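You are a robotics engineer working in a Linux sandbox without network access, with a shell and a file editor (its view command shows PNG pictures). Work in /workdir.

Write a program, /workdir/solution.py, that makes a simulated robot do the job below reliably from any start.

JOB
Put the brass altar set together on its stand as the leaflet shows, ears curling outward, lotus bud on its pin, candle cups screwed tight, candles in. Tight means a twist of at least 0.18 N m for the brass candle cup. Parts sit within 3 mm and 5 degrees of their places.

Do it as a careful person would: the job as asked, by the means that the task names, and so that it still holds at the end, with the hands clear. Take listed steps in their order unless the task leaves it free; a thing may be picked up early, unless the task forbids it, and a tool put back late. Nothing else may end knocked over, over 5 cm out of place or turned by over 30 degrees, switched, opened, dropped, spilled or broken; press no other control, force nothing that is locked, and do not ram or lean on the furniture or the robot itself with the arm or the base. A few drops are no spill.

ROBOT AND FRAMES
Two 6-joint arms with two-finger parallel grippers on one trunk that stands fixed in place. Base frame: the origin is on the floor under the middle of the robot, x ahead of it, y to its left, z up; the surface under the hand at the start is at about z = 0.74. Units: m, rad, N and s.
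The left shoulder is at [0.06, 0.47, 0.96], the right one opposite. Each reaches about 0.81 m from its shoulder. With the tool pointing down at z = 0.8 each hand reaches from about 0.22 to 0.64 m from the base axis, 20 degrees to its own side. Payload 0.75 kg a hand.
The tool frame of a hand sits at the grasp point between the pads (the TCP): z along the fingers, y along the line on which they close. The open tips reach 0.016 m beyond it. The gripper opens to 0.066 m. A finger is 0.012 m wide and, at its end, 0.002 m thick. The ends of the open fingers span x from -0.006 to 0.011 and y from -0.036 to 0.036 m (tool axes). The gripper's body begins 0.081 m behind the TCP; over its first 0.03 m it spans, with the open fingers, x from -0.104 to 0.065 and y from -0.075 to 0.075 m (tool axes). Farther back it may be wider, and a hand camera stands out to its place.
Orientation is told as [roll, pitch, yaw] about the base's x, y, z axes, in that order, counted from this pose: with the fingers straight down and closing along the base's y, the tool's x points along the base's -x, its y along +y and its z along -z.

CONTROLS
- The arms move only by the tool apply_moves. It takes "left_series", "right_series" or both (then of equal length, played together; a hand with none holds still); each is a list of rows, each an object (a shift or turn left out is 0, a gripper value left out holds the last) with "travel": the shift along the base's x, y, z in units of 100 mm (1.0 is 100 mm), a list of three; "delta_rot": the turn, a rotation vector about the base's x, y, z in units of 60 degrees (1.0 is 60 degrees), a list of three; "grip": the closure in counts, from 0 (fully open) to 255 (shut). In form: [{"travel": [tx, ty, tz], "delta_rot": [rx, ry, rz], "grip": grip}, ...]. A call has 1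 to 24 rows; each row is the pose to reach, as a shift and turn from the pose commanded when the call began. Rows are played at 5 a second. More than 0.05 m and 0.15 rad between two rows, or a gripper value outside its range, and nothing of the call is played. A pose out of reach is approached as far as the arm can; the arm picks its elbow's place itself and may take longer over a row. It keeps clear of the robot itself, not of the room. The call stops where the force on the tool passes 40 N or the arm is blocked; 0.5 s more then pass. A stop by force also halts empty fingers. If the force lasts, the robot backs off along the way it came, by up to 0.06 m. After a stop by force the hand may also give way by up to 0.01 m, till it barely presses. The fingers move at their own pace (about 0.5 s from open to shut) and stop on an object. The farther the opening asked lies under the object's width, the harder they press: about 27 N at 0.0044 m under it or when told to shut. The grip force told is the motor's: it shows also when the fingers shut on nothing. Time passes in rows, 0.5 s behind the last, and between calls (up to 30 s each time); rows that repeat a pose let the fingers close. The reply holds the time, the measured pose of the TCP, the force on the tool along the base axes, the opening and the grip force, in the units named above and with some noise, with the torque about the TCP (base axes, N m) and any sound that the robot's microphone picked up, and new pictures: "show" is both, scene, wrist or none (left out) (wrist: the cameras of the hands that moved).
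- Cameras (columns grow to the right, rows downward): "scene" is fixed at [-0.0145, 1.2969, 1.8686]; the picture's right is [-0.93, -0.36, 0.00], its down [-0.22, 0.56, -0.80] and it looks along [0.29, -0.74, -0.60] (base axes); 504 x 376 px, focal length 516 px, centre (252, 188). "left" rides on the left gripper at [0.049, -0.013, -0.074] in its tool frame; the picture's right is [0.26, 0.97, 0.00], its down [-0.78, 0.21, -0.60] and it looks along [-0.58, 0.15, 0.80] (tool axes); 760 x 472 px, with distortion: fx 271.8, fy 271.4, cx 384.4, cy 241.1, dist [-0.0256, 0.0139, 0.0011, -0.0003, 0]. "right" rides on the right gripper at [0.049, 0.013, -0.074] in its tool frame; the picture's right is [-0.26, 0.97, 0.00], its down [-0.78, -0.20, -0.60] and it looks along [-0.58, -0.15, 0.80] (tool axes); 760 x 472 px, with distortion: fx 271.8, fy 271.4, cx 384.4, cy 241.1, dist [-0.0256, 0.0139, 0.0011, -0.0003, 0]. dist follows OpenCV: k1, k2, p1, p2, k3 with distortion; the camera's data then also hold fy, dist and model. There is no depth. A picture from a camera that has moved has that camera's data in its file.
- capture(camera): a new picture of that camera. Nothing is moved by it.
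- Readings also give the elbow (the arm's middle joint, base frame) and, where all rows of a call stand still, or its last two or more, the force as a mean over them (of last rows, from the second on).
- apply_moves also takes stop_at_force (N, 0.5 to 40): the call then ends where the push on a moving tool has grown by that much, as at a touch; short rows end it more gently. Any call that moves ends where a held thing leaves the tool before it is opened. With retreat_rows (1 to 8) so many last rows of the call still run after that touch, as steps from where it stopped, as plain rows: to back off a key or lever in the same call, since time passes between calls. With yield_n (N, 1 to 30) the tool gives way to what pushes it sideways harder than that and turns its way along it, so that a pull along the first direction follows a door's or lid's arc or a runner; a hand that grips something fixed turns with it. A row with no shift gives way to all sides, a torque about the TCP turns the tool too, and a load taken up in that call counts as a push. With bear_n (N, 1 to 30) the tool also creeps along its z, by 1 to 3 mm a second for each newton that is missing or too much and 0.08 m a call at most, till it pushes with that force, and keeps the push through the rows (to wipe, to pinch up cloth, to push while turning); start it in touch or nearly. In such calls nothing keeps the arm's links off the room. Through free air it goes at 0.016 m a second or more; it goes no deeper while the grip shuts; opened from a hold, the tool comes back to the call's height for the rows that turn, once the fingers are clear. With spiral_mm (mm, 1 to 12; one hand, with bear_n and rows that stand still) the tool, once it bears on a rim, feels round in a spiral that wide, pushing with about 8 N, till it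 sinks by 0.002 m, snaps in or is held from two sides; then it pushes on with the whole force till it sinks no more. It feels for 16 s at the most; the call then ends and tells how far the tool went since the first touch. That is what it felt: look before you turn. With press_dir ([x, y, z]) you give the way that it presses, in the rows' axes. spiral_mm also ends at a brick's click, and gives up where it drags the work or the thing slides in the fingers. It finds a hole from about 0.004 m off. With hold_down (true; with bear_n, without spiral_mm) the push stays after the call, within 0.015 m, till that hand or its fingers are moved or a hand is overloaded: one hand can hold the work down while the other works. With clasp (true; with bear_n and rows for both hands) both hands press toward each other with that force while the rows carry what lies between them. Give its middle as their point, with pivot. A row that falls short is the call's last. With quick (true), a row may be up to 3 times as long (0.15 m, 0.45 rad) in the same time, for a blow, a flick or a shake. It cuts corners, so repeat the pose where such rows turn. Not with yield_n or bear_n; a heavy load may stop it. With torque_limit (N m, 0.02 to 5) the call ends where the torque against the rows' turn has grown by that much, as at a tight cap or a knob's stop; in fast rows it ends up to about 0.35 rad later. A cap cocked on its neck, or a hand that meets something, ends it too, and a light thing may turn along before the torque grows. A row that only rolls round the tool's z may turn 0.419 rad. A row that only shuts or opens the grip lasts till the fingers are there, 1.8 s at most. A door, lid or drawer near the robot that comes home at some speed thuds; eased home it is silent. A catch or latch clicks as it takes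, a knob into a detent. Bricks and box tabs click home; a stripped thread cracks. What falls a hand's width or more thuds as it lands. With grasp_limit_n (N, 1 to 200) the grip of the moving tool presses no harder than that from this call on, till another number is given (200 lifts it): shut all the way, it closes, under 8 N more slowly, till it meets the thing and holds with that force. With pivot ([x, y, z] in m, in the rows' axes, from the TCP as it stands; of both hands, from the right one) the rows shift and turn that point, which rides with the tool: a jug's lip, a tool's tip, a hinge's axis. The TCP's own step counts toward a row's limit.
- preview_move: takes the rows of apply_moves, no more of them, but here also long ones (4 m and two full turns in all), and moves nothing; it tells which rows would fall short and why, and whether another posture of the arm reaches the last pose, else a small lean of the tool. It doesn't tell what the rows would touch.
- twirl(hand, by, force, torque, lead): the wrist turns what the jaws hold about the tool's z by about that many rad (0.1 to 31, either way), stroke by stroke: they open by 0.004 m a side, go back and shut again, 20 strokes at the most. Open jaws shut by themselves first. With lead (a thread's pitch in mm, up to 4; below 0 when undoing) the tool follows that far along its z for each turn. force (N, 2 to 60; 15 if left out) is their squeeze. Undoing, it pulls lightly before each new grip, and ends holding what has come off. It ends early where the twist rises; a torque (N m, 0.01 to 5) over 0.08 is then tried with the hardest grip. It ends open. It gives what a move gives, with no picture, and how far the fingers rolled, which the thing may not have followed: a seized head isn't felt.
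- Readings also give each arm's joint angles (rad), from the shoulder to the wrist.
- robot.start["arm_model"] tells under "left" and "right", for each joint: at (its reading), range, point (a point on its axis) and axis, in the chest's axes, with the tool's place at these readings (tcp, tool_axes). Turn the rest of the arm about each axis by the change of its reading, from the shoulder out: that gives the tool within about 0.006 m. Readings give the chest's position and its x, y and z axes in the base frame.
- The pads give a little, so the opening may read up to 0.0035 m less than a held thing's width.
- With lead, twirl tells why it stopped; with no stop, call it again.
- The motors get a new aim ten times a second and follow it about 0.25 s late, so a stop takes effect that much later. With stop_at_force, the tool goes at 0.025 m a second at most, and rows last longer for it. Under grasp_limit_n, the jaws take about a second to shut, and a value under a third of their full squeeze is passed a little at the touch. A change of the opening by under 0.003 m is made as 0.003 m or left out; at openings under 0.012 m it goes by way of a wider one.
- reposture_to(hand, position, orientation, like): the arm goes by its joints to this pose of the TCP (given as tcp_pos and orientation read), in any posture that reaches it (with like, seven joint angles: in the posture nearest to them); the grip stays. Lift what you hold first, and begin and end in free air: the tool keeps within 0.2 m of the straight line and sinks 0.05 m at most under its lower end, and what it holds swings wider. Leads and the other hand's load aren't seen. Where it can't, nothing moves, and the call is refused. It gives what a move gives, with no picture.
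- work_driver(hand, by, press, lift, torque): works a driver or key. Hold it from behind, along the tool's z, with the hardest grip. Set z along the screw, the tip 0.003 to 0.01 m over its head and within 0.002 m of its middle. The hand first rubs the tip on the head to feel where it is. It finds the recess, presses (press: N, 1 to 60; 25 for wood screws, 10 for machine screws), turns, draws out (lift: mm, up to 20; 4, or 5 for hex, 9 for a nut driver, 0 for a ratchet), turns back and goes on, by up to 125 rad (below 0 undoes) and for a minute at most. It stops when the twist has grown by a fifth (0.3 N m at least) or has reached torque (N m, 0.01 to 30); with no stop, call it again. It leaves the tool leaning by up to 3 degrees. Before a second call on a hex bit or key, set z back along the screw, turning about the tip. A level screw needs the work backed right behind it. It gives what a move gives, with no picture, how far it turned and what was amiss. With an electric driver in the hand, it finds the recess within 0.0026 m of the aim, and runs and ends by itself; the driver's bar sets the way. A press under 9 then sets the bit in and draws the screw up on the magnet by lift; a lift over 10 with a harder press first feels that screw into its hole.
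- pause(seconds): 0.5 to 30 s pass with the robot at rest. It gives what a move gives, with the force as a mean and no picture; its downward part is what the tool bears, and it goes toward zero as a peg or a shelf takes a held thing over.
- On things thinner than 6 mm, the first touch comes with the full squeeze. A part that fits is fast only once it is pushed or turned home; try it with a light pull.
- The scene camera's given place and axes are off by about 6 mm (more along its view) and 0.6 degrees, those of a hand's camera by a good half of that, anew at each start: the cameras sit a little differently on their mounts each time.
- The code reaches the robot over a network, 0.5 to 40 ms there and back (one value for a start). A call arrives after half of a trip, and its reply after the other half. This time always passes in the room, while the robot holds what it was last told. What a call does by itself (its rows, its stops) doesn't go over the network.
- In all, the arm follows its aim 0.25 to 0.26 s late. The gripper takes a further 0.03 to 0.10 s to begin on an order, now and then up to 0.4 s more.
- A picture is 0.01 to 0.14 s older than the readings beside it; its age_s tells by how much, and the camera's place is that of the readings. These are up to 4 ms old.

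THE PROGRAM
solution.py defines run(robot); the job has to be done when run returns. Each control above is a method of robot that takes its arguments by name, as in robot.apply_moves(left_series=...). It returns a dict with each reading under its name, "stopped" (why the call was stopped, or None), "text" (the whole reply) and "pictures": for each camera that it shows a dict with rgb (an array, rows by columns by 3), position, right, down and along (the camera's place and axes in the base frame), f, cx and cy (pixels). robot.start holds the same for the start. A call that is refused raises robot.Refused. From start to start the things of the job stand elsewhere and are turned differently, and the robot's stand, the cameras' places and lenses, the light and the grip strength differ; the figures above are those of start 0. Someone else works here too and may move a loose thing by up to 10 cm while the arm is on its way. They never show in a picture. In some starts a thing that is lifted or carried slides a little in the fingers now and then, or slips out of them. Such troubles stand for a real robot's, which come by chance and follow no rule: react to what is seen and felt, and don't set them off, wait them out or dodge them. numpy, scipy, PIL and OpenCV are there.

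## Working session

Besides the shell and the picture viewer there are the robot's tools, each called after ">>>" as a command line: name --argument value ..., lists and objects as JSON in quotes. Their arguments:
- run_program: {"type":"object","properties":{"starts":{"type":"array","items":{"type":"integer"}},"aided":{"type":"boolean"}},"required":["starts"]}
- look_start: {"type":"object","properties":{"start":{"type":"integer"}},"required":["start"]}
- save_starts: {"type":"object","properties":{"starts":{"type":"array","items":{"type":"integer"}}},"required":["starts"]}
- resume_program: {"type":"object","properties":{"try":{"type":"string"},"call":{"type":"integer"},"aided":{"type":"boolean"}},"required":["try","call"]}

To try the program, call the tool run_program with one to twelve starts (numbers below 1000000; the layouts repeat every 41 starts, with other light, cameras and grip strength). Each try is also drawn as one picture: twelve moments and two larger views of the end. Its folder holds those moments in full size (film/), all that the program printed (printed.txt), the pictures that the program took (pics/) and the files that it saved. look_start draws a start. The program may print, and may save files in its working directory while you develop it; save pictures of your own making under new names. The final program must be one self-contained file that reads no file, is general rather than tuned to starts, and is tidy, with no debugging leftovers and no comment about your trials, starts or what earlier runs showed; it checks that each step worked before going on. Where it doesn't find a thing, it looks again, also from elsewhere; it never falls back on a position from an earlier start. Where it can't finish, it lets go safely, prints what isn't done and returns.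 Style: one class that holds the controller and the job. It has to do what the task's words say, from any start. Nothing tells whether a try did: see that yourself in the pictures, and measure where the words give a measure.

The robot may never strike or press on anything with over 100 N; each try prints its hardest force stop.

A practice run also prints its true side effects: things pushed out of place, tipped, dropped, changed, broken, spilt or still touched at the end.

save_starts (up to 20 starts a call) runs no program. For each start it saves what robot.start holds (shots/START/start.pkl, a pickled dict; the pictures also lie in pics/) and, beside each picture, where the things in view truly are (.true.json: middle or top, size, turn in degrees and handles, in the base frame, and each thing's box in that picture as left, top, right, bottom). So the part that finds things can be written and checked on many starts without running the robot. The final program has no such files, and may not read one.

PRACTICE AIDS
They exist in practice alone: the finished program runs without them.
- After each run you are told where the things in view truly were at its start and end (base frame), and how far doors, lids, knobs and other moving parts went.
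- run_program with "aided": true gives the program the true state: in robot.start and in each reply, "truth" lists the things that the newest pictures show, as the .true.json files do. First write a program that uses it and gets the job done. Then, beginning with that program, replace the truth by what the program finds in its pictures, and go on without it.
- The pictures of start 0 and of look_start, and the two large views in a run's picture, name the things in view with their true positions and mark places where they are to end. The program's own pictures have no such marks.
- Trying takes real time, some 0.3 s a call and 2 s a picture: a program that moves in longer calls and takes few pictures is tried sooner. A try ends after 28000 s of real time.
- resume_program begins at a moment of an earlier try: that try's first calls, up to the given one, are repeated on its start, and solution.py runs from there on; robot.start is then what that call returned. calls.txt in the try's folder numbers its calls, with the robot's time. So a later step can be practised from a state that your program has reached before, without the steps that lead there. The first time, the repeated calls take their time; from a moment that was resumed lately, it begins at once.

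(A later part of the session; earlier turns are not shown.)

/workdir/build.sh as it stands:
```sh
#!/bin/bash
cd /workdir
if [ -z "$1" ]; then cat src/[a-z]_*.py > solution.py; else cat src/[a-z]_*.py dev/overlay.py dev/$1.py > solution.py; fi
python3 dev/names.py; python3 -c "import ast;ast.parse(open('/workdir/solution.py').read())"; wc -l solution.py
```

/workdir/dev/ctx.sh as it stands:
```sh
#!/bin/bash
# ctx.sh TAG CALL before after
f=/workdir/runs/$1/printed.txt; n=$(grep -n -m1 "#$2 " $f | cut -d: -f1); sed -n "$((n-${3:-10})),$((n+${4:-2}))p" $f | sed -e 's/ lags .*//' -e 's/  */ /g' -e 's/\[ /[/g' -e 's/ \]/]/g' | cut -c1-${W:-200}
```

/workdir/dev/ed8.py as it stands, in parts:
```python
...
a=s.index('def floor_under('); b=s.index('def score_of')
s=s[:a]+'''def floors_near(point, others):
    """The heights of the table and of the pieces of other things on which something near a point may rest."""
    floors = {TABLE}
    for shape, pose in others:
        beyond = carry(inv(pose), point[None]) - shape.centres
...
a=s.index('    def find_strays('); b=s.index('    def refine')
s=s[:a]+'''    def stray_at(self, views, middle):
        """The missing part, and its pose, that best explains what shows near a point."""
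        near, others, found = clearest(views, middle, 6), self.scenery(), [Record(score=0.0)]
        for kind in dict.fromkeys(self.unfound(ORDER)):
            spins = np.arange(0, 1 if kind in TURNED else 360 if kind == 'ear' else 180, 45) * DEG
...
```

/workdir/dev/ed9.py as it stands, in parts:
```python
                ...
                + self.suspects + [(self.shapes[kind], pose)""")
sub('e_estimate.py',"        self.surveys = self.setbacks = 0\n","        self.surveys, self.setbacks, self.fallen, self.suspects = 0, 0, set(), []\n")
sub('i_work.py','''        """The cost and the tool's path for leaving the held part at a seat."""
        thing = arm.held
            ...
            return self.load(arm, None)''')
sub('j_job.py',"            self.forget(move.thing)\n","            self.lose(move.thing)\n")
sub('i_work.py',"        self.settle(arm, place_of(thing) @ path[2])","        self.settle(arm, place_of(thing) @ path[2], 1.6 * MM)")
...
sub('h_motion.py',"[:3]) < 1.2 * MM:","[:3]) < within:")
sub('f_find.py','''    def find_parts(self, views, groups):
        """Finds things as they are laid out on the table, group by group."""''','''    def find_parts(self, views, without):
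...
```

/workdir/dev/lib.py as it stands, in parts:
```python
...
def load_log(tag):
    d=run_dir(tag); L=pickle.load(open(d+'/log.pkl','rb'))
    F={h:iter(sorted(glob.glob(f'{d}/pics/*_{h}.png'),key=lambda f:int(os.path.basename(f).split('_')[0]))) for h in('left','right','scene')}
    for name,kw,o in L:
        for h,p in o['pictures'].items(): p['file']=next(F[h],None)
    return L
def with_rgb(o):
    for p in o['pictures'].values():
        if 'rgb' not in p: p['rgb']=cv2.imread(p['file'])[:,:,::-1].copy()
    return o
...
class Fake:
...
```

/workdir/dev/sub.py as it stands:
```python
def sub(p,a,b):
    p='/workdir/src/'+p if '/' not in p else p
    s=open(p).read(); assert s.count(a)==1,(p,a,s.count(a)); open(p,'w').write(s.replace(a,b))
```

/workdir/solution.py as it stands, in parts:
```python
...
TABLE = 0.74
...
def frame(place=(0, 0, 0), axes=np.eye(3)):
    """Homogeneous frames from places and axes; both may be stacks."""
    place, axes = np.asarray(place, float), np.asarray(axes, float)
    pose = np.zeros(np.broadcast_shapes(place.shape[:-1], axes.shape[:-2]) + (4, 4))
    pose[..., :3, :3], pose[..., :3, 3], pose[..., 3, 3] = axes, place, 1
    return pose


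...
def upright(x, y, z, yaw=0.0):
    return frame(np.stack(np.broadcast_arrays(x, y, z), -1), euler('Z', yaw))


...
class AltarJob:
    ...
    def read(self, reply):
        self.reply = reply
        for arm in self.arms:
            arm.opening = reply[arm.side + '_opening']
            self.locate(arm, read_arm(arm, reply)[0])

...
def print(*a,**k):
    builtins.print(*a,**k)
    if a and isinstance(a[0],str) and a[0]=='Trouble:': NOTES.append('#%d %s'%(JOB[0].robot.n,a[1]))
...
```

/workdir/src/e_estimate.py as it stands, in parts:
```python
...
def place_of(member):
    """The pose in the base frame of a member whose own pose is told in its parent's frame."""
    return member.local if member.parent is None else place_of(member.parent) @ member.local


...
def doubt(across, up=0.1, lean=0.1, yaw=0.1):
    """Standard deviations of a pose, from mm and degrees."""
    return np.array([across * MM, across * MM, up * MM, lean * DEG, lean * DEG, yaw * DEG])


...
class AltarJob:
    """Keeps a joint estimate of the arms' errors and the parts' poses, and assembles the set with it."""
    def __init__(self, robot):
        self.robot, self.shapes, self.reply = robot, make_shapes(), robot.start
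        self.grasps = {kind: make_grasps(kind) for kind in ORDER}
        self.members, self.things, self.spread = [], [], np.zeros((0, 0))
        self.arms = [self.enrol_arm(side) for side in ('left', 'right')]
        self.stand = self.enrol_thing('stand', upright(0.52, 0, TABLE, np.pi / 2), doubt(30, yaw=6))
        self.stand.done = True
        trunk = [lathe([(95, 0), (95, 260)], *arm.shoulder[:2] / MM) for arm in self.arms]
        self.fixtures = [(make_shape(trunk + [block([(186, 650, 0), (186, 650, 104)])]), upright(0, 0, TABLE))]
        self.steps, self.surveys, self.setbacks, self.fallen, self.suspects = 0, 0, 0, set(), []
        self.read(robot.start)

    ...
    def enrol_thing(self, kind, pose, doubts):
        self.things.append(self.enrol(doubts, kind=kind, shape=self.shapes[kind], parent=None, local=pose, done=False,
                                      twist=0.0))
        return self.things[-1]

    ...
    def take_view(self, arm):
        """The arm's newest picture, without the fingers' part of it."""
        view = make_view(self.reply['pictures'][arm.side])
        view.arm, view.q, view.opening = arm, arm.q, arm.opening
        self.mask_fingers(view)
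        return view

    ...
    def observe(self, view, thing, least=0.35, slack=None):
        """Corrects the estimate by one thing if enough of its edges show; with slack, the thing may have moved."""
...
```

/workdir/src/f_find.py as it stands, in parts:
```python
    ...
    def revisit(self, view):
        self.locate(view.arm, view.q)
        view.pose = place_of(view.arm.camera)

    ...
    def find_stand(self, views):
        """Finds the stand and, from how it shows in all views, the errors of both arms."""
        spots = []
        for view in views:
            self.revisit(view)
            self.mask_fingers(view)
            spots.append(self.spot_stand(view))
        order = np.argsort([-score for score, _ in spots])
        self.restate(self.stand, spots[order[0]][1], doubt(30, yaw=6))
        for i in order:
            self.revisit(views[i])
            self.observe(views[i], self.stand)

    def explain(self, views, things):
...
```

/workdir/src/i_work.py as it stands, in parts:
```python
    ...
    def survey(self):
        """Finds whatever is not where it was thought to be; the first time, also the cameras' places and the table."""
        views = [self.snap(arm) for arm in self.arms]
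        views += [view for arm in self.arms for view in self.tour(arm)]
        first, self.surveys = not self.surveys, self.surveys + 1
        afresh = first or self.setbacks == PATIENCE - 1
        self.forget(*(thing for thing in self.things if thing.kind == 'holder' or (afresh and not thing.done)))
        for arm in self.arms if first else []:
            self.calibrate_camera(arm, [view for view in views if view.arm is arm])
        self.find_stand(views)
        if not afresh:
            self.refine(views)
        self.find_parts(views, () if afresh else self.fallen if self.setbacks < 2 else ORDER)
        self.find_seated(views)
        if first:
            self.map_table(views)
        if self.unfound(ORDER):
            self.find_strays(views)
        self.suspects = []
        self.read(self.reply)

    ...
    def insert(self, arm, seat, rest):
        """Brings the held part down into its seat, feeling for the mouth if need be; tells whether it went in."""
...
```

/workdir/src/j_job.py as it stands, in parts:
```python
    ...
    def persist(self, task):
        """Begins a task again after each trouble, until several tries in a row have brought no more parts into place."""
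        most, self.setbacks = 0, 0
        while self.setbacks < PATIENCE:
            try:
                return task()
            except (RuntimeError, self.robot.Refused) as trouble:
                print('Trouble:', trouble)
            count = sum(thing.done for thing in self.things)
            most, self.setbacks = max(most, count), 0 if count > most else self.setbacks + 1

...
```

>>> resume_program --try "042_start70" --call 1118 --aided true

```text
start 70: the program ran to its end; ended at 2254 s after 550 calls; force stops 0; side effects: none; picture: runs/043_start70/film.png
truly, at the start (base frame, m): brass bell piece middle [0.587, 0.111, 0.755], turned 169.0 degrees; brass vase piece middle [0.326, -0.228, 0.763], turned 142.0 degrees; brass drip pan middle [0.549, 0.229, 0.747], turned -84.0 degrees; brass neck piece middle [0.411, 0.18, 0.752], turned 169.0 degrees; red altar candle middle [0.402, -0.324, 0.775], turned -117.0 degrees; brass censer ear middle [0.488, -0.315, 0.748], turned 35.0 degrees; brass bell piece middle [0.651, -0.338, 0.755], turned 7.0 degrees; brass vase piece middle [0.311, 0.198, 0.763], turned 86.0 degrees; brass drip pan middle [0.488, -0.456, 0.747], turned 163.0 degrees; brass neck piece middle [0.268, -0.283, 0.752], turned 79.0 degrees; red altar candle middle [0.382, -0.363, 0.775], turned -117.0 degrees; brass censer ear middle [0.329, -0.469, 0.774], turned -117.0 degrees; brass censer pot middle [0.264, -0.069, 0.777], turned -69.0 degrees; brass censer lid middle [0.312, 0.105, 0.765], turned -138.0 degrees; brass lotus bud middle [0.353, -0.16, 0.758], turned 12.0 degrees; brass candle cup middle [0.333, 0.36, 0.757], turned -34.0 degrees
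truly, at the end (base frame, m): brass bell piece middle [0.481, 0.094, 0.791], turned -145.0 degrees; brass vase piece middle [0.479, -0.175, 0.828], turned 96.0 degrees; brass drip pan middle [0.48, 0.095, 0.858], turned -88.0 degrees; brass neck piece middle [0.48, 0.094, 0.878], turned 91.0 degrees; red altar candle middle [0.48, 0.094, 0.937], turned -133.0 degrees; brass censer ear middle [0.48, -0.102, 0.846], turned -90.0 degrees; brass bell piece middle [0.479, -0.175, 0.791], turned 44.0 degrees; brass vase piece middle [0.48, 0.094, 0.828], turned 54.0 degrees; brass drip pan middle [0.479, -0.175, 0.858], turned -175.0 degrees; brass neck piece middle [0.479, -0.175, 0.878], turned 60.0 degrees; red altar candle middle [0.479, -0.176, 0.937], turned -129.0 degrees; brass censer ear middle [0.481, 0.021, 0.846], turned 90.0 degrees; brass censer pot middle [0.48, -0.041, 0.807], turned -90.0 degrees; brass censer lid middle [0.48, -0.041, 0.862], turned -91.0 degrees; brass lotus bud middle [0.48, -0.041, 0.895], turned 52.0 degrees; brass candle cup middle [0.48, 0.095, 0.907], turned -164.0 degrees
0.08/-0.03
  look #1661 candle sup 0.72 n70 sur 0.4 step [-0.  -0.5 -0.3 -0.2  0.3  0. ] | stand 0.00 0.0 | at [484.   95.3 165.6] lean 0.4 true [480.  94.] z[166. 229.] tilt 0 yaw -133.0 
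CK #1661 t=2250 rss 633 
    swing #1662 right q [40 21 76  0 41  5] miss [ 0.6 -0.   0.1 -0.3  0.   0.4]
    swing #1663 right q [27  9 84  0 52  3] miss [-0.3 -0.   0.2  0.6 -0.4 -0.7]
    swing #1664 right q [13 -3 92  0 64  2] miss [-0.1  0.   0.1 -0.2 -0.2  0.5]
    swing #1665 right q [  0 -15 100   0  75   0] miss [-0.4  0.1 -0.2  0.2  0.3 -0.6]
The altar set stands complete.








































































































































































































































































































































































































































































































































































































































































































































































































































































































































































































































































































































































































































































































































































































































































































































































































































































































































































































































































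#1256 the ear is not where it was; #1454 the bud has slipped
VERDICT 16 seen, worst 1.2 mm 3 deg, twists ['0.35', '0.34'] OK
```

```bash
cd /workdir/dev; grep -n "PICK\|Trouble\|SURVEY\|PUSH\|~~\|!!" ../runs/043_start70/printed.txt | cut -c1-170; W=170 ./ctx.sh 043_start70 1256 6 1; cat /tmp/dry.txt | cut -c1-200
```

```text
2:PICK ear right at [ 530.2 -335.4] cost 19.7 tilt 17 head -5 -> relay [ 523.1 -376.9]
41:PICK ear right at [ 525.2 -376.9] cost 8.8 tilt 54 head 44 -> relay [ 334.8 -459.3]
58:   !! refused it found no way there; nothing moved
97:PICK ear right at [ 333.1 -454.3] cost 2.2 tilt 15 head -95 -> seat [480.3 -91. ]
104:Trouble: the ear is not where it was
146:SURVEY 5 cpu 97: holder(374,-400) lid(314,104) candle(390,-365) candle(408,-325) bud(354,-161) ear(327,-490)
148:PICK ear right at [ 327.4 -490.4] cost 12.1 tilt 57 head -99 -> relay [ 346.7 -461.7]
184:PICK ear right at [ 346.8 -462.2] cost 2.0 tilt 1 head 56 -> seat [480.4 -91. ]
226:PICK lid right at [313.9 103.7] cost 0.3 tilt 30 head 42 -> seat [480.6 -42.3]
267:PICK bud left at [ 354.1 -161.2] cost 0.3 tilt 37 head -68 -> seat [481.7 -42.5]
288:   !! #1454 stopped in row 1 (left hand): the held thing left the tool; the commanded pose is now the measured one []
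289:Trouble: the bud has slipped
335:SURVEY 6 cpu 42: holder(375,-399) candle(391,-364) candle(409,-324) bud(349,-163)
337:PICK bud left at [ 348.5 -163.2] cost 0.3 tilt 37 head -69 -> seat [481.7 -41.5]
381:PICK candle right at [ 390.4 -364. ] cost 0.3 tilt 12 head 50 -> seat [ 479.5 -176.8]
424:PICK candle right at [ 408.9 -323.9] cost 0.6 tilt 51 head 65 -> seat [481.6  93.2]
443:   !! refused it found no way there; nothing moved
PICK ear right at [333.1 -454.3] cost 2.2 tilt 15 head -95 -> seat [480.3 -91.]
 swing #1251 right q [-46 -16 129 45 85 64] miss [0.1 -0.3 0.3 0.2 0. -0.2]
 swing #1252 right q [-15 -5 130 14 68 99] miss [0.2 0. 0. -0.1 -0.1 0.]
 swing #1253 right q [17 5 132 -18 50 134] miss [0. 0. 0. -0.1 -0.1 0.1]
 grip #1254 open 31.1 force 0.0
 glide #1255 z 100.7 err [0.6 -0.3 -0.2 0.2 -0. 0.1] F [0.9 0. -1.9]
 look #1256 ear sup 0.22 n96 sur 0.9 step [0.9 -0.2 1.3 0.4 0.3 -0.9] | stand 0.00 0.0 | at [333.1 -454.3 19.2] lean 15.3 true [330. -471.] z[4. 62.] tilt 117 yaw 82.0 ba
Trouble: the ear is not where it was
0 [ 0.53 -0.04] 59s: cupL> 4.5 | potL 7.0 | earR>H 7.4
1 [ 0.48 -0.05] 62s: potL 6.1 | earR> 5.2
2 [0.43 0.01] 61s: earR>H 10.4 | earR 4.2
3 [0.48 0.05] 68s: earR> 5.7 | earR>H 7.1
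4 [0.59 0.1 ] 33s: stroke 9 h42 | potL 6.0 | earR 4.8
5 [ 0.48 -0.14] 52s: belR 4.0
6 [0.48 0.01] 62s: earR>H 7.1
7 [ 0.48 -0.04] 52s: potL 6.5
8 [0.58 0.06] 75s: vasR 7.3 | stroke 8 h42 | potL 5.8 | earR 5.0 | earR> 5.5
9 [0.48 0.01] 65s: potL 4.1 | earR> 5.6 | earR>H 6.8
10 [ 0.58 -0.04] 40s: early budR> 6.2 | stroke 7 h42 | potL> 9.7 | potR 5.9 | earR> 5.9 | earR 6.2
11 [ 0.47 -0.09] 66s: cupL> 4.3 | potR 4.6
12 [0.48 0.11] 73s: earR> 6.9 | earR>H 7.3
13 [ 0.48 -0.04] 55s: cupL 6.6 | potL 7.4
14 [ 0.53 -0.04] 43s: potL 7.1
15 [0.48 0.06] 65s: necL 4.0 | earR> 6.0 | earR>H 7.1
22 [ 0.58 -0.05] 98s: vasR 8.4 | necR 5.7 | stroke 8 h42 | potL> 10.7 | potR 5.8 | earR> 5.4 | earR>H 7.6
36 [0.58 0.06] 45s: stroke 8 h42 | potL 5.7 | earR 5.0 | earR> 5.2 | canL 5.7
```

```bash
cd /workdir && cat src/a_head.py src/h_motion.py
```

```text
"""Puts the brass altar set together on its stand with two soft arms and their hand cameras."""
import itertools
from types import SimpleNamespace as Record

import cv2
import numpy as np
from numpy.linalg import inv, norm
from scipy.linalg import block_diag
from scipy.ndimage import gaussian_filter, maximum_filter
from scipy.optimize import linear_sum_assignment
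from scipy.sparse.csgraph import dijkstra
from scipy.spatial import ConvexHull
from scipy.spatial.transform import Rotation

MM = 0.001
DEG = np.pi / 180
TABLE = 0.74
UP = np.array([0.0, 0.0, 1.0])


# ---------------------------------------------------------------- rigid frames

def frame(place=(0, 0, 0), axes=np.eye(3)):
    """Homogeneous frames from places and axes; both may be stacks."""
    place, axes = np.asarray(place, float), np.asarray(axes, float)
    pose = np.zeros(np.broadcast_shapes(place.shape[:-1], axes.shape[:-2]) + (4, 4))
    pose[..., :3, :3], pose[..., :3, 3], pose[..., 3, 3] = axes, place, 1
    return pose


def turn(vector):
    return Rotation.from_rotvec(np.reshape(vector, (-1, 3))).as_matrix().reshape(np.shape(vector) + (3,))


def euler(order, *angles):
    """Axes after turns about the named axes, each taken along by the turns before it."""
    axes = np.eye(3)
    for name, angle in zip(order, angles):
        cross, angle = np.cross(np.eye(3), np.eye(3)['XYZ'.index(name)]), np.asarray(angle)[..., None, None]
        axes = axes @ (np.eye(3) + np.sin(angle) * cross + (1 - np.cos(angle)) * (cross @ cross))
    return axes


def upright(x, y, z, yaw=0.0):
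    return frame(np.stack(np.broadcast_arrays(x, y, z), -1), euler('Z', yaw))


def pointing(tilt, heading, roll=0.0):
    """Tool axes with the fingers tilted from straight down toward a heading."""
    return euler('ZYZ', heading, np.pi - tilt, roll)


def carry(pose, points):
    return np.asarray(points) @ pose[..., :3, :3].swapaxes(-1, -2) + pose[..., None, :3, 3]


def shifted(pose, shift):
    return frame(pose[..., :3, 3] + shift, pose[..., :3, :3])


def nudged(pose, step):
    """The pose after a shift and a turn about its own origin, both in the outer axes."""
    return frame(pose[..., :3, 3] + step[..., :3], turn(step[..., 3:]) @ pose[..., :3, :3])


def gap(goal, pose):
    """The step that nudges pose onto goal."""
    rotation = Rotation.from_matrix(goal[..., :3, :3] @ pose[..., :3, :3].swapaxes(-1, -2))
    return np.concatenate([goal[..., :3, 3] - pose[..., :3, 3], rotation.as_rotvec()], -1)


def wrap(angle):
    return (angle + np.pi) % (2 * np.pi) - np.pi


# ---------------------------------------------------------------- arm kinematics

def make_arm(side, start):
    """Link lengths, joint senses and ranges of one arm, taken from the robot's own description."""
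    model = start['arm_model'][side]
    index = [i for i, axis in enumerate(model['axis']) if norm(axis) > 0.5]
    points, axes = np.array(model['point'])[index], np.array(model['axis'])[index]
    upper, fore, hand = points[2] - points[1], points[4] - points[2], model['tcp'] - points[4]
    sense = np.sign([axes[0, 2], 1, 1, axes[3] @ fore, 1, axes[5] @ hand])
    outward = np.cross(axes[1], UP)
    return Record(
        side=side, index=index, sense=sense, shoulder=points[1] + start['chest position'],
        upper=norm(upper), fore=norm(fore), hand=norm(hand),
        crank=np.arctan2(upper @ outward, upper[2]) - model['at'][index[1]],
        limits=np.sort(np.array(model['range'])[index] * sense[:, None]).T)


def forward(arm, q):
    """Tool poses for joint angles: waist, shoulder, elbow, forearm roll, wrist pitch, wrist roll."""
    waist, shoulder, elbow, *wrist = np.moveaxis(q, -1, 0)
    fore = euler('ZY', waist, shoulder + elbow)
    axes = fore @ euler('ZYZ', *wrist)
    upper = euler('ZY', waist, shoulder + arm.crank)
    return frame(arm.shoulder + arm.upper * upper[..., 2] + arm.fore * fore[..., 2] + arm.hand * axes[..., 2], axes)


def inverse(arm, pose, near=np.zeros(6)):
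    """Joint angles for tool poses, the wrist on the branch nearer to `near`; the elbow is straight out of reach."""
    x, y, z = np.moveaxis(pose[..., :3, 3] - arm.hand * pose[..., :3, 2] - arm.shoulder, -1, 0)
    span = np.sqrt(x * x + y * y + z * z)
    bend = np.arccos(np.clip((span ** 2 - arm.upper ** 2 - arm.fore ** 2) / (2 * arm.upper * arm.fore), -1, 1))
    lean = np.arccos(z / span) - np.arctan2(arm.fore * np.sin(bend), arm.upper + arm.fore * np.cos(bend))
    waist = np.arctan2(y, x)
    m = euler('ZY', waist, lean + bend).swapaxes(-1, -2) @ pose[..., :3, :3]
    roll = np.arctan2(m[..., 1, 2], m[..., 0, 2])
    twist = wrap(np.arctan2(m[..., 1, 0] - m[..., 0, 1], m[..., 0, 0] + m[..., 1, 1]) - roll)
    flip = abs(wrap(roll - near[..., 3])) > np.pi / 2
    pitch = np.arccos(np.clip(m[..., 2, 2], -1, 1)) * (1 - 2 * flip)
    return np.stack([waist, lean - arm.crank, bend + arm.crank,
                     wrap(roll + np.pi * flip), pitch, wrap(twist + np.pi * flip)], -1)


def gravity_torques(arm, q, load=0.0):
    """The torques on the joints from the weight of the arm and of a load at the TCP."""
    upper, fore = euler('ZY', q[..., 0], q[..., 1] + arm.crank), euler('ZY', q[..., 0], q[..., 1] + q[..., 2])
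    wrist = fore @ euler('ZY', q[..., 3], q[..., 4])
    hand = wrist @ euler('Z', q[..., 5]) @ (HAND_MOMENT + load * arm.hand * UP)
    lower = hand + (FORE_MOMENT + load * arm.fore) * fore[..., 2]
    whole = lower + (UPPER_MOMENT + load * arm.upper) * upper[..., 2]
    pairs = zip((whole, whole, lower, hand, hand, hand),
                (UP, fore[..., 1], fore[..., 1], fore[..., 2], wrist[..., 1], wrist[..., 2]))
    return np.stack([moment[..., 0] * axis[..., 1] - moment[..., 1] * axis[..., 0] for moment, axis in pairs], -1)


UPPER_MOMENT, FORE_MOMENT, HAND_MOMENT = 6.6, 4.5, np.array([-0.07, 0.0, 0.7])
SHOULDER_STRENGTH = 12.1  # N m; the shoulder holds more, but does not lift it
SOFTNESS = np.array([0.1, 0.135, 0.1, 0.6, 0.45, 0.6]) * DEG  # per N m
FRICTION = np.array([0.07, 0.18, 0.18, 0.15, 0.17, 0.2]) * DEG  # of the unloaded joints
LAG_DOUBT = np.array([[0.1, 0.25, 0.2, 0.2, 0.2, 0.2], [0.06, 0.18, 0.15, 0.1, 0.1, 0.1]]).T * DEG
JOINTS, BASE, PLAY, SLACK = slice(0, 6), slice(6, 12), slice(12, 15), slice(15, 21)
ARM_DOUBT = np.r_[np.array([1.5, 1, 1, 3, 3, 3.5]) * DEG, np.array([5, 5, 2]) * MM, [0.4 * DEG] * 3,
                  [0.6 * DEG] * 3, [0.8 * MM] * 3, [0.25 * DEG] * 3]


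def joint_lags(arm, q):
    """Each joint's sag under the weight that it bears, and its friction, which grows with that weight."""
    sag = -SOFTNESS * gravity_torques(arm, q, arm.weight)
    return sag + arm.lags[:, 0], FRICTION + 0.55 * abs(sag) + arm.lags[:, 1]


def joint_errors(arm, errors, q):
    """The joints' offsets, with the play of the wrist taken up by the hand's weight."""
    return errors[JOINTS] + np.r_[0, 0, 0, errors[PLAY]] * np.tanh(gravity_torques(arm, q) / 0.03)


def base_error(arm, errors):
    return nudged(frame(arm.shoulder), errors[BASE]) @ frame(-arm.shoulder)


def true_pose(arm, q, errors=None):
    """Where the tool really is at joint readings q."""
    errors = arm.errors if errors is None else errors
    return nudged(base_error(arm, errors) @ forward(arm, q + joint_errors(arm, errors, q)), errors[SLACK])


def joints_for(arm, pose, near=np.zeros(6)):
    """The joint readings at which the tool really has this pose."""
    q = inverse(arm, inv(base_error(arm, arm.errors)) @ nudged(pose, -arm.errors[SLACK]), near)
    return q - joint_errors(arm, arm.errors, q - arm.errors[JOINTS])


def give(arm):
    """How far the tool gives way upward to a push of one newton."""
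    return SOFTNESS @ (gravity_torques(arm, arm.q, 1) - gravity_torques(arm, arm.q)) ** 2


def overload(arm, q, weight):
    return abs(gravity_torques(arm, q, weight)[..., 1]) - SHOULDER_STRENGTH


def hoist(arm, q):
    """The degrees by which the shoulder has to rise along a joint path while it can't lift its load."""
    return (overload(arm, q, arm.weight) > 0).mean() * max(q[0, 1] - q[-1, 1], 0) / DEG


def sparing_joints(arm, poses):
    """Joint readings for nearby poses; where the shoulder can't lift its load, the tool leans back so that it needn't."""
    leans = np.outer(np.arange(0, 30, 0.25) * DEG, np.r_[0, 0, 0, euler('Z', arm.q[0])[:, 1]])
    q = joints_for(arm, nudged(poses[:, None], leans), arm.q)
    able = (overload(arm, q, arm.weight) < 0) | (q[..., 1] > arm.q[1] - 0.3 * DEG)
    return q[np.arange(len(q)), able.argmax(1)]


def read_arm(arm, reply):
    """Joint readings, refined by the finer reading of the tool's pose, and that pose."""
    q = np.array(reply[arm.side + '_joint angles'])[arm.index] * arm.sense
    pose = frame(reply[arm.side + '_tcp_pos'], euler('ZYX', *reply[arm.side + '_orientation'][::-1]) @ pointing(0, 0))
    weight = np.array([1, 1, 1, 0.1, 0.1, 0.1]) * 10
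    here = forward(arm, q)
    slope = gap(forward(arm, q + 1e-5 * np.eye(6)), here).T / 1e-5 * weight[:, None]
    return q + np.linalg.solve(slope.T @ slope + np.eye(6), slope.T @ (gap(pose, here) * weight)), pose

    # ------------------------------------------------------------ moving an arm

    def read(self, reply):
        self.reply = reply
        for arm in self.arms:
            arm.opening = reply[arm.side + '_opening']
            self.locate(arm, read_arm(arm, reply)[0])

    def halted(self, arm):
        """Tells whether the last call was stopped, and takes the aim back if so."""
        if self.reply['stopped']:
            arm.aim = arm.q + joint_lags(arm, arm.q)[0]
            if arm.held and 'left the tool' in self.reply['stopped']:
                raise RuntimeError(f'the {arm.held.kind} has slipped')
        return bool(self.reply['stopped'])

    def play(self, arm, aims, grip=None, **options):
        """Sends joint aims as rows; tells whether they all ran."""
        aims = np.reshape(aims, (-1, 6))
        stride = gap(forward(arm, aims), forward(arm, np.vstack([arm.aim, aims[:-1]])))
        counts = np.maximum(norm(stride[:, :3], axis=1) / 0.04, norm(stride[:, 3:], axis=1) / 0.12).astype(int) + 1
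        aims = np.vstack([np.linspace(a, b, n + 1)[1:] for a, b, n in zip([arm.aim, *aims], aims, counts)])
        for part in np.array_split(aims, (len(aims) + 23) // 24):
            rows = [dict(travel=(step[:3] * 10).tolist(), delta_rot=(step[3:] / (60 * DEG)).tolist(),
                         **({} if grip is None else dict(grip=int(grip))))
                    for step in gap(forward(arm, part), forward(arm, arm.aim))]
            self.read(self.robot.apply_moves(**{arm.side + '_series': rows}, **options))
            arm.aim = part[-1]
            if self.halted(arm) or 'out of reach' in self.reply['text']:
                return False
        return True

    def lead(self, arm, path):
        """Aims that lie ahead of a joint path by each joint's friction and sag, and the joints' last senses."""
        sense = np.clip(np.diff(np.vstack([arm.q, path]), axis=0) * len(path) / (0.08 * DEG), -1, 1)
        sag, friction = joint_lags(arm, path)
        return np.clip(path + sag + sense * friction, *arm.limits), sense[-1]

    def learn_lags(self, arm, miss, sense, moved):
        """Kalman update of each joint's sag and friction beyond the model, from how far it fell short of its goal."""
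        arm.lag_spread += LAG_DOUBT[:, None] ** 2 * np.diag([1, 0.3]) * (0.02 + min(moved, 1))
        rows = np.c_[np.ones(6), sense]
        gain = (arm.lag_spread * rows[:, None]).sum(2)
        total = (gain * rows).sum(1) + joint_lags(arm, arm.q)[1] ** 2 * (0.1 + 2 * (1 - abs(sense)))
        change = gain * (np.clip(miss, -DEG, DEG) / total)[:, None]
        arm.lags = np.clip(arm.lags + change, -3 * LAG_DOUBT, 3 * LAG_DOUBT)
        arm.lag_spread -= gain[:, :, None] * gain[:, None] / total[:, None, None]

    def load(self, arm, thing):
        """Notes what the hand holds; what was learnt of the lags under another load no longer holds."""
        arm.held, arm.weight = thing, WEIGHTS[thing.kind] if thing else 0.0
        arm.lags, arm.lag_spread = np.zeros((6, 2)), LAG_DOUBT[:, None] ** 2 * np.eye(2)

    def swing(self, arm, q):
        """Goes to joint readings by the joints, in short swings or in rows if refused; tells whether it got there."""
        moved, ((aim,), sense) = norm(q - arm.q), self.lead(arm, q[None])
        pose, like = forward(arm, aim), np.zeros(7)
        like[arm.index] = aim * arm.sense
        try:
            self.read(self.robot.reposture_to(
                hand=arm.side, position=pose[:3, 3].tolist(), like=like.tolist(),
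                orientation=Rotation.from_matrix(pose[:3, :3] @ pointing(0, 0).T).as_euler('xyz').tolist()))
        except self.robot.Refused:
            if moved > 12 * DEG:
                return all(self.swing(arm, via) for via in np.linspace(arm.q, q, 4)[1:])
            self.play(arm, np.linspace(arm.aim, aim, 7)[1:])
            aim = inverse(arm, pose, arm.q)
        arm.aim = aim
        if self.halted(arm):
            return False
        self.learn_lags(arm, q - arm.q, sense, moved)
        return True

    def follow(self, arm, poses, free=True):
        """Leads the tool through true poses; where it is free of contact, the joints' lags are learnt."""
        path = sparing_joints(arm, poses)
        moved, (aims, sense) = norm(path[-1] - arm.q), self.lead(arm, path)
        ran = self.play(arm, aims)
        if ran and free:
            self.learn_lags(arm, path[-1] - arm.q, sense, moved)
        return ran

    def glide(self, arm, goal, free=True):
        way = gap(goal, arm.local)
        count = int(max(norm(way[:3]) / 0.01, norm(way[3:]) / 0.08)) + 1
        return self.follow(arm, nudged(arm.local, np.linspace(0, way, count + 1)[1:]), free)

    def settle(self, arm, goal, within):
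        for _ in range(3):
            self.glide(arm, goal)
            if norm(gap(goal, arm.local)[:3]) < within:
                break

    def travel(self, arm, goal):
        """Goes to joint readings round everything, in swings short enough to stay near the straight line."""
        for q in self.route(arm, goal):
            ends = np.array([arm.q, q])
            spare = max(-overload(arm, ends, arm.weight).max(), 0)
            count = max(abs(q - arm.q).max() / (50 * DEG), norm(gap(*forward(arm, ends))[:3]) / 0.2,
                        (arm.q[1] - q[1]) / ((5 + 4 * spare) * DEG))
            for start, end in itertools.pairwise(np.linspace(*ends, int(count) + 2)):
                if not self.swing(arm, end):
                    self.swing(arm, start)
                    raise RuntimeError(f'the {arm.side} arm has met something')

    def park(self, arms):
        for arm in arms:
            if abs(arm.q - PARK).max() > 5 * DEG:
                self.travel(arm, PARK)

    def make_way(self, arm):
        self.park([other for other in self.arms if other is not arm])

    def grip(self, arm, opening, squeeze=FULL_SQUEEZE):
        self.play(arm, [arm.aim] * 2, grip=255 * (1 - opening / OPEN), grasp_limit_n=squeeze)
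```

```bash
cd /workdir && sed -n '1,/^def outline/p;/^def occupancy/,$p' src/c_vision.py; awk 'length>130' src/*.py | wc -l; awk 'length>125' src/*.py | wc -l;  awk 'length>120' src/*.py | wc -l
```

```text
# ---------------------------------------------------------------- pictures

GRAZING = 0.1  # a face seen flatter than this mirrors what lies behind it and doesn't show


def camera_pose(picture):
    axes = np.array([picture['right'], picture['down'], picture['along']], float).T
    return frame(picture['position'], Rotation.from_matrix(axes).as_matrix())


def tinted(logs):
    """Log colours with more weight on hue than on brightness."""
    return logs * 3 ** 0.5 + logs.mean(-1, keepdims=True) * (3 ** -0.5 - 3 ** 0.5)


def warmer(warmth, ground):
    return np.clip((warmth - float(ground) - 0.15) / 0.35, 0, 1)


def make_view(picture):
    """A picture with its lens, its colours, their slopes, and how much warmer than the table each pixel is."""
    shades = picture['rgb'].astype(np.float32) + 25
    logs = cv2.GaussianBlur(np.log(shades), (0, 0), 0.7)
    warmth = logs[..., 0] - logs[..., 2]
    table = np.median(np.append(warmth[(warmth < -0.03) & (logs[..., 1] > np.log(100))], -0.25))
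    soft = cv2.GaussianBlur(tinted(logs), (0, 0), 0.8)
    return Record(rgb=picture['rgb'], shades=cv2.GaussianBlur(shades, (0, 0), 0.7),
                  warmth=warmth, foreground=warmer(warmth, table),
                  slopes=[cv2.Sobel(soft, cv2.CV_32F, i, 1 - i, scale=0.25) for i in (1, 0)],
                  focal=np.array([picture['f'], picture.get('fy', picture['f'])]),
                  centre=np.array([picture['cx'], picture['cy']]), lens=np.array(picture.get('dist', np.zeros(5))),
                  free=np.ones(warmth.shape, np.float32))


def pixels(view, points):
    """Pixels of points given in the camera's axes; points far outside the field of view stay outside."""
    flat = points[..., :2] / np.maximum(points[..., 2:], 1e-3)
    x, y = flat[..., 0], flat[..., 1]
    k1, k2, p1, p2, _ = view.lens
    square = np.minimum(x * x + y * y, 4)
    gain = 1 + k1 * square + k2 * square ** 2 + np.clip(2 * p1 * y + 2 * p2 * x, -0.1, 0.1)
    return np.stack([x * gain + p2 * square, y * gain + p1 * square], -1) * view.focal + view.centre


def project(view, points):
    return pixels(view, (points - view.pose[:3, 3]) @ view.pose[:3, :3])


def sample(image, spots):
    """Bilinear samples at a 2-D array of pixels; zero outside the picture."""
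    return cv2.remap(image, np.clip(spots, -9, 9999).astype(np.float32), None, cv2.INTER_LINEAR)


def silhouette(view, solids, pose):
    """The pixels that convex solids cover."""
    covered = np.zeros(view.free.shape, np.uint8)
    for solid in solids:
        points = carry(inv(view.pose) @ pose, solid)
        front, back = points[points[:, 2] >= 0.004], points[points[:, 2] < 0.004]
        if len(front):
            share = (front[:, None, 2:] - 0.004) / (front[:, None, 2:] - back[:, 2:])
            points = np.vstack([front, (front[:, None] + share * (back - front[:, None])).reshape(-1, 3)])
            points = points / points[:, 2:]
            loop = points[cv2.convexHull(points[:, :2].astype(np.float32), returnPoints=False)[:, 0]]
            loop = np.linspace(loop, np.roll(loop, -1, 0), 12, endpoint=False, axis=1).reshape(-1, 3)
            cv2.fillPoly(covered, [(np.clip(pixels(view, loop), -2e4, 2e4) * 16).astype(np.int32)], 1, shift=4)
    return covered


def hidden(shape, points, eye):
    """Which points the shape hides from the eye, all in the shape's axes."""
    here = points @ shape.planes[:, :3].T + shape.planes[:, 3]
    there = shape.planes[:, :3] @ eye + shape.planes[:, 3]
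    with np.errstate(divide='ignore', invalid='ignore'):
        share = here / (here - there)
    enter = np.maximum.reduceat(np.where(here > 0, np.where(there > 0, 2, share), 0), shape.first, axis=1)
    leave = np.minimum.reduceat(np.where((here <= 0) & (there > 0), share, 1), shape.first, axis=1)
    return (enter < leave).any(1)


def outline(view, shape, pose, others=(), spacing=3.0, rim_only=False):
def occupancy(views, height):
    """A map of the table that is high where all views show foreground at this height, and low where one doesn't."""
    points, total, weight = GROUND + height * UP, 0, 0
    for view in views:
        spots = project(view, points)
        seen = sample(view.unexplained, spots) * np.minimum(0.3 / norm(points - view.pose[:3, 3], axis=2), 1) ** 2
        total, weight = total + seen * sample(view.foreground, spots), weight + seen
    return (((total + 0.03) / (weight + 0.06)) ** 2).astype(np.float32)


def footprint(shape, axes):
    """A filter that answers to the shape's outline from above, with free table round it."""
    half = int((shape.radius + norm(shape.middle)) / GRID) + 8
    inside = np.zeros((2 * half + 1, 2 * half + 1), np.uint8)
    for solid in shape.solids:
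        cells = ((solid @ axes.T)[:, 1::-1] / GRID + half) * 16
        cv2.fillConvexPoly(inside, cv2.convexHull(cells.astype(np.int32)), 1, shift=4)
    around = cv2.dilate(inside, cv2.getStructuringElement(cv2.MORPH_ELLIPSE, (11, 11))) - inside
    return (inside / inside.sum() - around / around.sum()).astype(np.float32)


def blobs(maps, radius):
    """The likeliest middles of a thing of some size, from the occupancy at each of the LEVELS."""
    size = np.array([0.3, 1, 1]) * radius / GRID
    answer = gaussian_filter(maps, size / 2) - gaussian_filter(maps, size * (0.5, 2, 2))
    peaks = np.argwhere((answer == maximum_filter(answer, 17)) & (answer > 0.08))
    return [GROUND[i, j] + LEVELS[k] * UP for k, i, j in peaks[np.argsort(-answer[tuple(peaks.T)])]]


def floors_near(point, others):
    """The heights of the table and of the pieces of other things on which something near a point may rest."""
    floors = {TABLE}
    for shape, pose in others:
        beyond = carry(inv(pose), point[None]) - shape.centres
        drops = beyond[:, 2] - shape.halves[:, 2]
        broad = (shape.halves[:, :2] > 0.02) & (abs(beyond) < shape.halves + 0.01)[:, :2]
        floors.update((point[2] - drops[broad.all(1) & (drops > -0.02)]).round(3))
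    return np.array(sorted(floors))


def tumbled_poses(views, shape, spins, middle, others):
    """The poses, in any orientation, in which a shape at rest near a point matches the pictures best."""
    def placed(axes, spots, *how):
        poses = frame(spots - axes @ shape.middle * (1 - UP) - (shape.corners @ axes[2]).min() * UP, axes)
        scores = match(views, shape, poses, *how)[0]
        return Record(score=scores.max(), pose=poses[scores.argmax()], spot=spots[scores.argmax()])

    wide, fine = (lattice((extent, step), (extent, step), (0, 1)) * MM
                  for extent, step in ((np.clip(0.75 * shape.radius / MM, 15, 24), 3), (4, 1)))
    spots = np.vstack([wide + (*middle[:2], floor) for floor in floors_near(middle, others)])
    found = [placed(axes, spots, (), (contrast, edginess), 7.0) for spin in spins
             for axes in euler('ZYZ', np.arange(140) * 2.4, np.arccos(np.linspace(1, -1, 140)), spin)]
    for count, size in ((16, 9), (12, 6), (10, 4), (8, 3)):
        turns, kept = turn(np.vstack([np.zeros(3), np.eye(3), -np.eye(3)]) * size * DEG), []
        for entry in sorted(found, key=score_of, reverse=True):
            apart = [abs(entry.pose - other.pose)[:3, 0 if len(spins) > 1 else 2:3].max() for other in kept]
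            if len(kept) < count and min(apart, default=1) > 0.4:
                kept.append(entry)
        found = [max((placed(axes, entry.spot + fine, others) for axes in entry.pose[:3, :3] @ turns), key=score_of)
                 for entry in kept]
    return found


def fitted_support(views, shape, pose, others):
    """The share of a shape's edges that show when it is fitted to each picture by itself."""
    root = lever(-pose[:3, :3] @ shape.middle) * doubt(1.5, 1.5, 4, 4)
    fits = [fit(view, shape, pose, root @ root.T, others) for view in views]
    return sum(found.support * found.count for found in fits) / (sum(found.count for found in fits) + 5)


def score_of(entry):
    return entry.score


def clearest(views, point, count=7):
    """The views that show a point from nearest by."""
    worth = [sample(view.free, project(view, point + lattice(*[(0.012, 0.012)] * 3))[None]).mean()
             / norm(point - view.pose[:3, 3]) for view in views]
    return [views[i] for i in np.argsort(worth)[::-1][:count] if worth[i] > 0]


def bore_shows(views, shape, pose):
    """How much darker than the face round it the middle of a part's top is (0 to 1)."""
    points = carry(pose, np.vstack([ring(1.2, 0, count=4), ring(6.5, 0, count=8)]) * MM + shape.corners[:, 2].max() * UP)
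    spots = [project(view, points)[None] for view in views]
    shades = [tinted(np.log(sample(view.shades, at)[0])).sum(1)
              for view, at in zip(views, spots) if sample(view.free, at).min() > 0.99]
    return np.median([np.clip(np.median(shade[4:]) - shade[:4].min(), 0, 1) for shade in shades]) if shades else 0.5
1
8
30
```

```bash
cd /workdir/dev && cat > /tmp/p.py <<'E'
import sys; sys.path.insert(0,'/workdir/dev')
from sub import sub
sub('f_find.py','''        for i in order:
            self.revisit(views[i])
            self.observe(views[i], self.stand)
''','''        sightings = 0
        for i in order:
            self.revisit(views[i])
            sightings += self.observe(views[i], self.stand).taken
        if sightings < 2:
            raise RuntimeError('the stand does not show')
''')
sub('i_work.py',"""        first, self.surveys = not self.surveys, self.surveys + 1
""","""        first, self.surveys = self.table is None, self.surveys + 1
""")
sub('e_estimate.py',"""        self.steps, self.surveys, self.setbacks, self.fallen, self.suspects = 0, 0, 0, set(), []
""","""        self.table, self.fallen, self.suspects = None, set(), []
        self.steps = self.surveys = self.setbacks = 0
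""")
sub('e_estimate.py',"self.stand = self.enrol_thing('stand', upright(0.52, 0, TABLE, np.pi / 2), doubt(30, yaw=6))","self.stand = self.enrol_thing('stand', frame(), doubt(30, yaw=6))")
sub('j_job.py',"except (RuntimeError, self.robot.Refused) as trouble","except (RuntimeError, ValueError, self.robot.Refused) as trouble")
E
python /tmp/p.py; cd ..; awk 'length>125{print FILENAME": "length": "$0}' src/*.py; ./build.sh; tail -5 solution.py; cat > /tmp/t4.py <<'E'
import sys; sys.path.insert(0,'/workdir/dev')
from lib import *
L=load_log('041_start58'); job=AltarJob(Fake(with_rgb(L[0][2]))); V=[]
for n,kw,o in L[1:]:
    if o['pictures']:
        job.read(with_rgb(o)); V+=[job.take_view(a) for a in job.arms if a.side in o['pictures']]
    if len(V)==18: break
it=iter(V); job.snap=lambda a:next(it); job.tour=lambda a:[next(it) for _ in range(8)]
job.survey(); print([(t.kind,*(place_of(t)[:2,3]*1e3).round().tolist()) for t in job.things])
E
python /tmp/t4.py; grep -m1 SURVEY runs/041_start58/printed.txt
```

```text
src/b_shapes.py: 128:         [block([(40, 26, 47), (40, 26, POT_TOP)]), block([(35.2, 22, 25.8, 3.6), (41.5, 28, 37.6, 5.8), (42, 27.9, 48.1, 5.8)])]
src/b_shapes.py: 126:     axes = np.concatenate([euler('ZY' if kind == 'ear' else 'ZX', np.arange(0, 360, 45) * DEG, tilt * DEG) for tilt in tilts])
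src/f_find.py: 127:             view.unexplained = view.unexplained * (1 - cv2.dilate(silhouette(view, thing.shape.solids, place_of(thing)), None))
src/f_find.py: 129:                 x, y, yaw = lattice(*[(3 * size * MM, size * MM)] * 2, (3.2 * size * DEG * (len(rests) > 1), 1.6 * size * DEG)).T
src/f_find.py: 129:         self.things = [thing for thing in self.things if thing is self.stand or (thing not in lost and thing.parent not in lost)]
src/f_find.py: 128:         leaflet = make_shape([block([(50, LEAFLET_SPAN + 6, z + dz) for dz in (0, 25)], 44 + z / 4) for z in range(0, 300, 25)])
src/g_plan.py: 129:             paths = handling_path(frame(start - axes @ PAD_END * MM, axes), (UP - axes[..., 2]) / 2, (length + 0.01) * way[:, 0])
src/g_plan.py: 131:             paths = paths[clearances(hand_centres(paths[:, :3], PUSH_OPENING), HAND.radii, [(thing.shape, pose)]).min((0, 2)) > MM]
unused globals []
self undefined set() unused set()
1933 solution.py
        print('Not done: ' + ', '.join(undone) + '.' if undone else 'The altar set stands complete.')


def run(robot):
    AltarJob(robot).assemble()
[('stand', 531.0, 8.0), ('holder', 342.0, -324.0), ('pot', 328.0, 246.0), ('lid', 576.0, -271.0), ('ear', 348.0, -392.0), ('ear', 412.0, 33.0), ('candle', 338.0, -286.0), ('candle', 334.0, -242.0), ('pan', 503.0, -412.0), ('pan', 513.0, 250.0), ('bell', 358.0, 122.0), ('bell', 621.0, -349.0), ('vase', 494.0, -294.0), ('vase', 322.0, 360.0), ('cup', 616.0, 294.0), ('cup', 601.0, 481.0), ('bud', 286.0, -73.0), ('neck', 299.0, 51.0), ('neck', 408.0, -131.0)]
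SURVEY 1 cpu 25: holder(342,-324) pot(328,246) lid(576,-271) ear(348,-392) ear(412,33) candle(338,-286) candle(334,-242) pan(503,-412) pan(513,250) bell(358,122) bell(621,-349) vase(494,-294) vase(322,360) cup(616,294) cup(601,481) bud(286,-73) neck(299,51) neck(408,-131)
```

```bash
cd /workdir && awk 'length>120{print FILENAME":"FNR": "$0}' src/*.py | sed 's#src/##'
```

```text
a_head.py:182:     """Joint readings for nearby poses; where the shoulder can't lift its load, the tool leans back so that it needn't."""
b_shapes.py:98:         [block([(40, 26, 47), (40, 26, POT_TOP)]), block([(35.2, 22, 25.8, 3.6), (41.5, 28, 37.6, 5.8), (42, 27.9, 48.1, 5.8)])]
b_shapes.py:105:     dome = [(39.5, 26.6, 6, 5.2), (39.5, 26.6, 11.1, 5.2), (33.8, 21.3, 20, 4.5), (22.4, 14.5, 27, 5.3), (9.5, 9.5, 30.4, 2)]
b_shapes.py:135:     tilts = {'bell': (30, 50, 120), 'pan': (35, 60, 78, 90), 'lid': (40,), 'pot': (15, 90), 'ear': (-117,)}.get(kind, (90,))
b_shapes.py:136:     axes = np.concatenate([euler('ZY' if kind == 'ear' else 'ZX', np.arange(0, 360, 45) * DEG, tilt * DEG) for tilt in tilts])
b_shapes.py:137:     return frame((TABLE - (axes[:, 2] @ shape.corners.T).min(1, keepdims=True)) * UP - axes @ shape.middle * (1 - UP), axes)
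c_vision.py:253: GROUND = np.stack(np.meshgrid(np.arange(0.12, 0.86, GRID), np.arange(-0.76, 0.76, GRID), [0.0], indexing='ij'), -1)[:, :, 0]
c_vision.py:339:     points = carry(pose, np.vstack([ring(1.2, 0, count=4), ring(6.5, 0, count=8)]) * MM + shape.corners[:, 2].max() * UP)
d_grasps.py:62:         for (tilt, height, pad, dislike), heading in itertools.product(ways, range(0, 180, 15 if kind == 'lid' else 180)):
d_grasps.py:92:                 grasps.append((pad_grasp(np.array([12, 0, 22]), sign * side, into_hollow), 16, 4 + 3 * (angle < 50 * DEG)))
d_grasps.py:151:     return np.where(unfit, UNFIT, cost.max(-1) + np.interp(overload(arm, q, weight).max(-1), (-0.4, 0.2, 3), (0, 1.5, 4)))
d_grasps.py:161:     """Joint readings that a way to `goal` may lead through: over and beside the straight way, or easing the shoulder."""
e_estimate.py:139:         return Record(link=link, spread=spread, **vars(fit(view, thing.shape, pose, spread, self.scenery([thing]), tries)))
f_find.py:38:             view.unexplained = view.unexplained * (1 - cv2.dilate(silhouette(view, thing.shape.solids, place_of(thing)), None))
f_find.py:54:                 x, y, yaw = lattice(*[(3 * size * MM, size * MM)] * 2, (3.2 * size * DEG * (len(rests) > 1), 1.6 * size * DEG)).T
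f_find.py:82:             return match(near, self.shapes[kind], shifted(pose, np.c_[x, y, 0 * x]), self.scenery(), (edginess,))[0].max()
f_find.py:94:             self.restate(self.enrol_thing(entry.kind, entry.pose, doubt(1)), entry.pose, doubt(0.7, 0.3, 1.5, 2), holder)
f_find.py:119:                 self.restate(self.enrol_thing(kind, frame(), doubt(1)), place_of(seat), doubt(0.5, 1, 1, 1), seat.parent)
f_find.py:145:             shape, spins = self.shapes[kind], np.arange(0, 1 if kind in TURNED else 360 if kind == 'ear' else 180, 45) * DEG
f_find.py:187:         self.things = [thing for thing in self.things if thing is self.stand or (thing not in lost and thing.parent not in lost)]
f_find.py:209:         leaflet = make_shape([block([(50, LEAFLET_SPAN + 6, z + dz) for dz in (0, 25)], 44 + z / 4) for z in range(0, 300, 25)])
g_plan.py:69:             costs += np.interp(overload(arm, joints_for(arm, paths[:, 2]), WEIGHTS[thing.kind]), (0.8, 1.5, 2), (0, 5, 30))
g_plan.py:78:         width = norm(thing.shape.corners[:, :2], axis=1).max() + (0.025 if tumbled(thing) else 0.008 * (thing.kind == 'ear'))
g_plan.py:79:         room = clearances(spots[:, None] + (TABLE + 0.015) * UP, np.array([width]), self.obstacles([thing]), 0.05).min(0)
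g_plan.py:91:             slots = [Record(parent=holder, local=upright(x * MM, 0, HOLDER_TOP * MM, yaw), depth=EAR_PEG * MM, final=False)
g_plan.py:122:         """How hard a thing would be to take at a pose, by the grasps that are left, the reach, and the room round it."""
g_plan.py:144:             paths = handling_path(frame(start - axes @ PAD_END * MM, axes), (UP - axes[..., 2]) / 2, (length + 0.01) * way[:, 0])
g_plan.py:145:             paths = paths[clearances(hand_centres(paths[:, :3], PUSH_OPENING), HAND.radii, [(thing.shape, pose)]).min((0, 2)) > MM]
i_work.py:151:         """The cost and the tool's path for leaving the held part at a seat, where the fingertips may just touch down."""
j_job.py:53:         """Begins a task again after each trouble, until several tries in a row have brought no more parts into place."""
```

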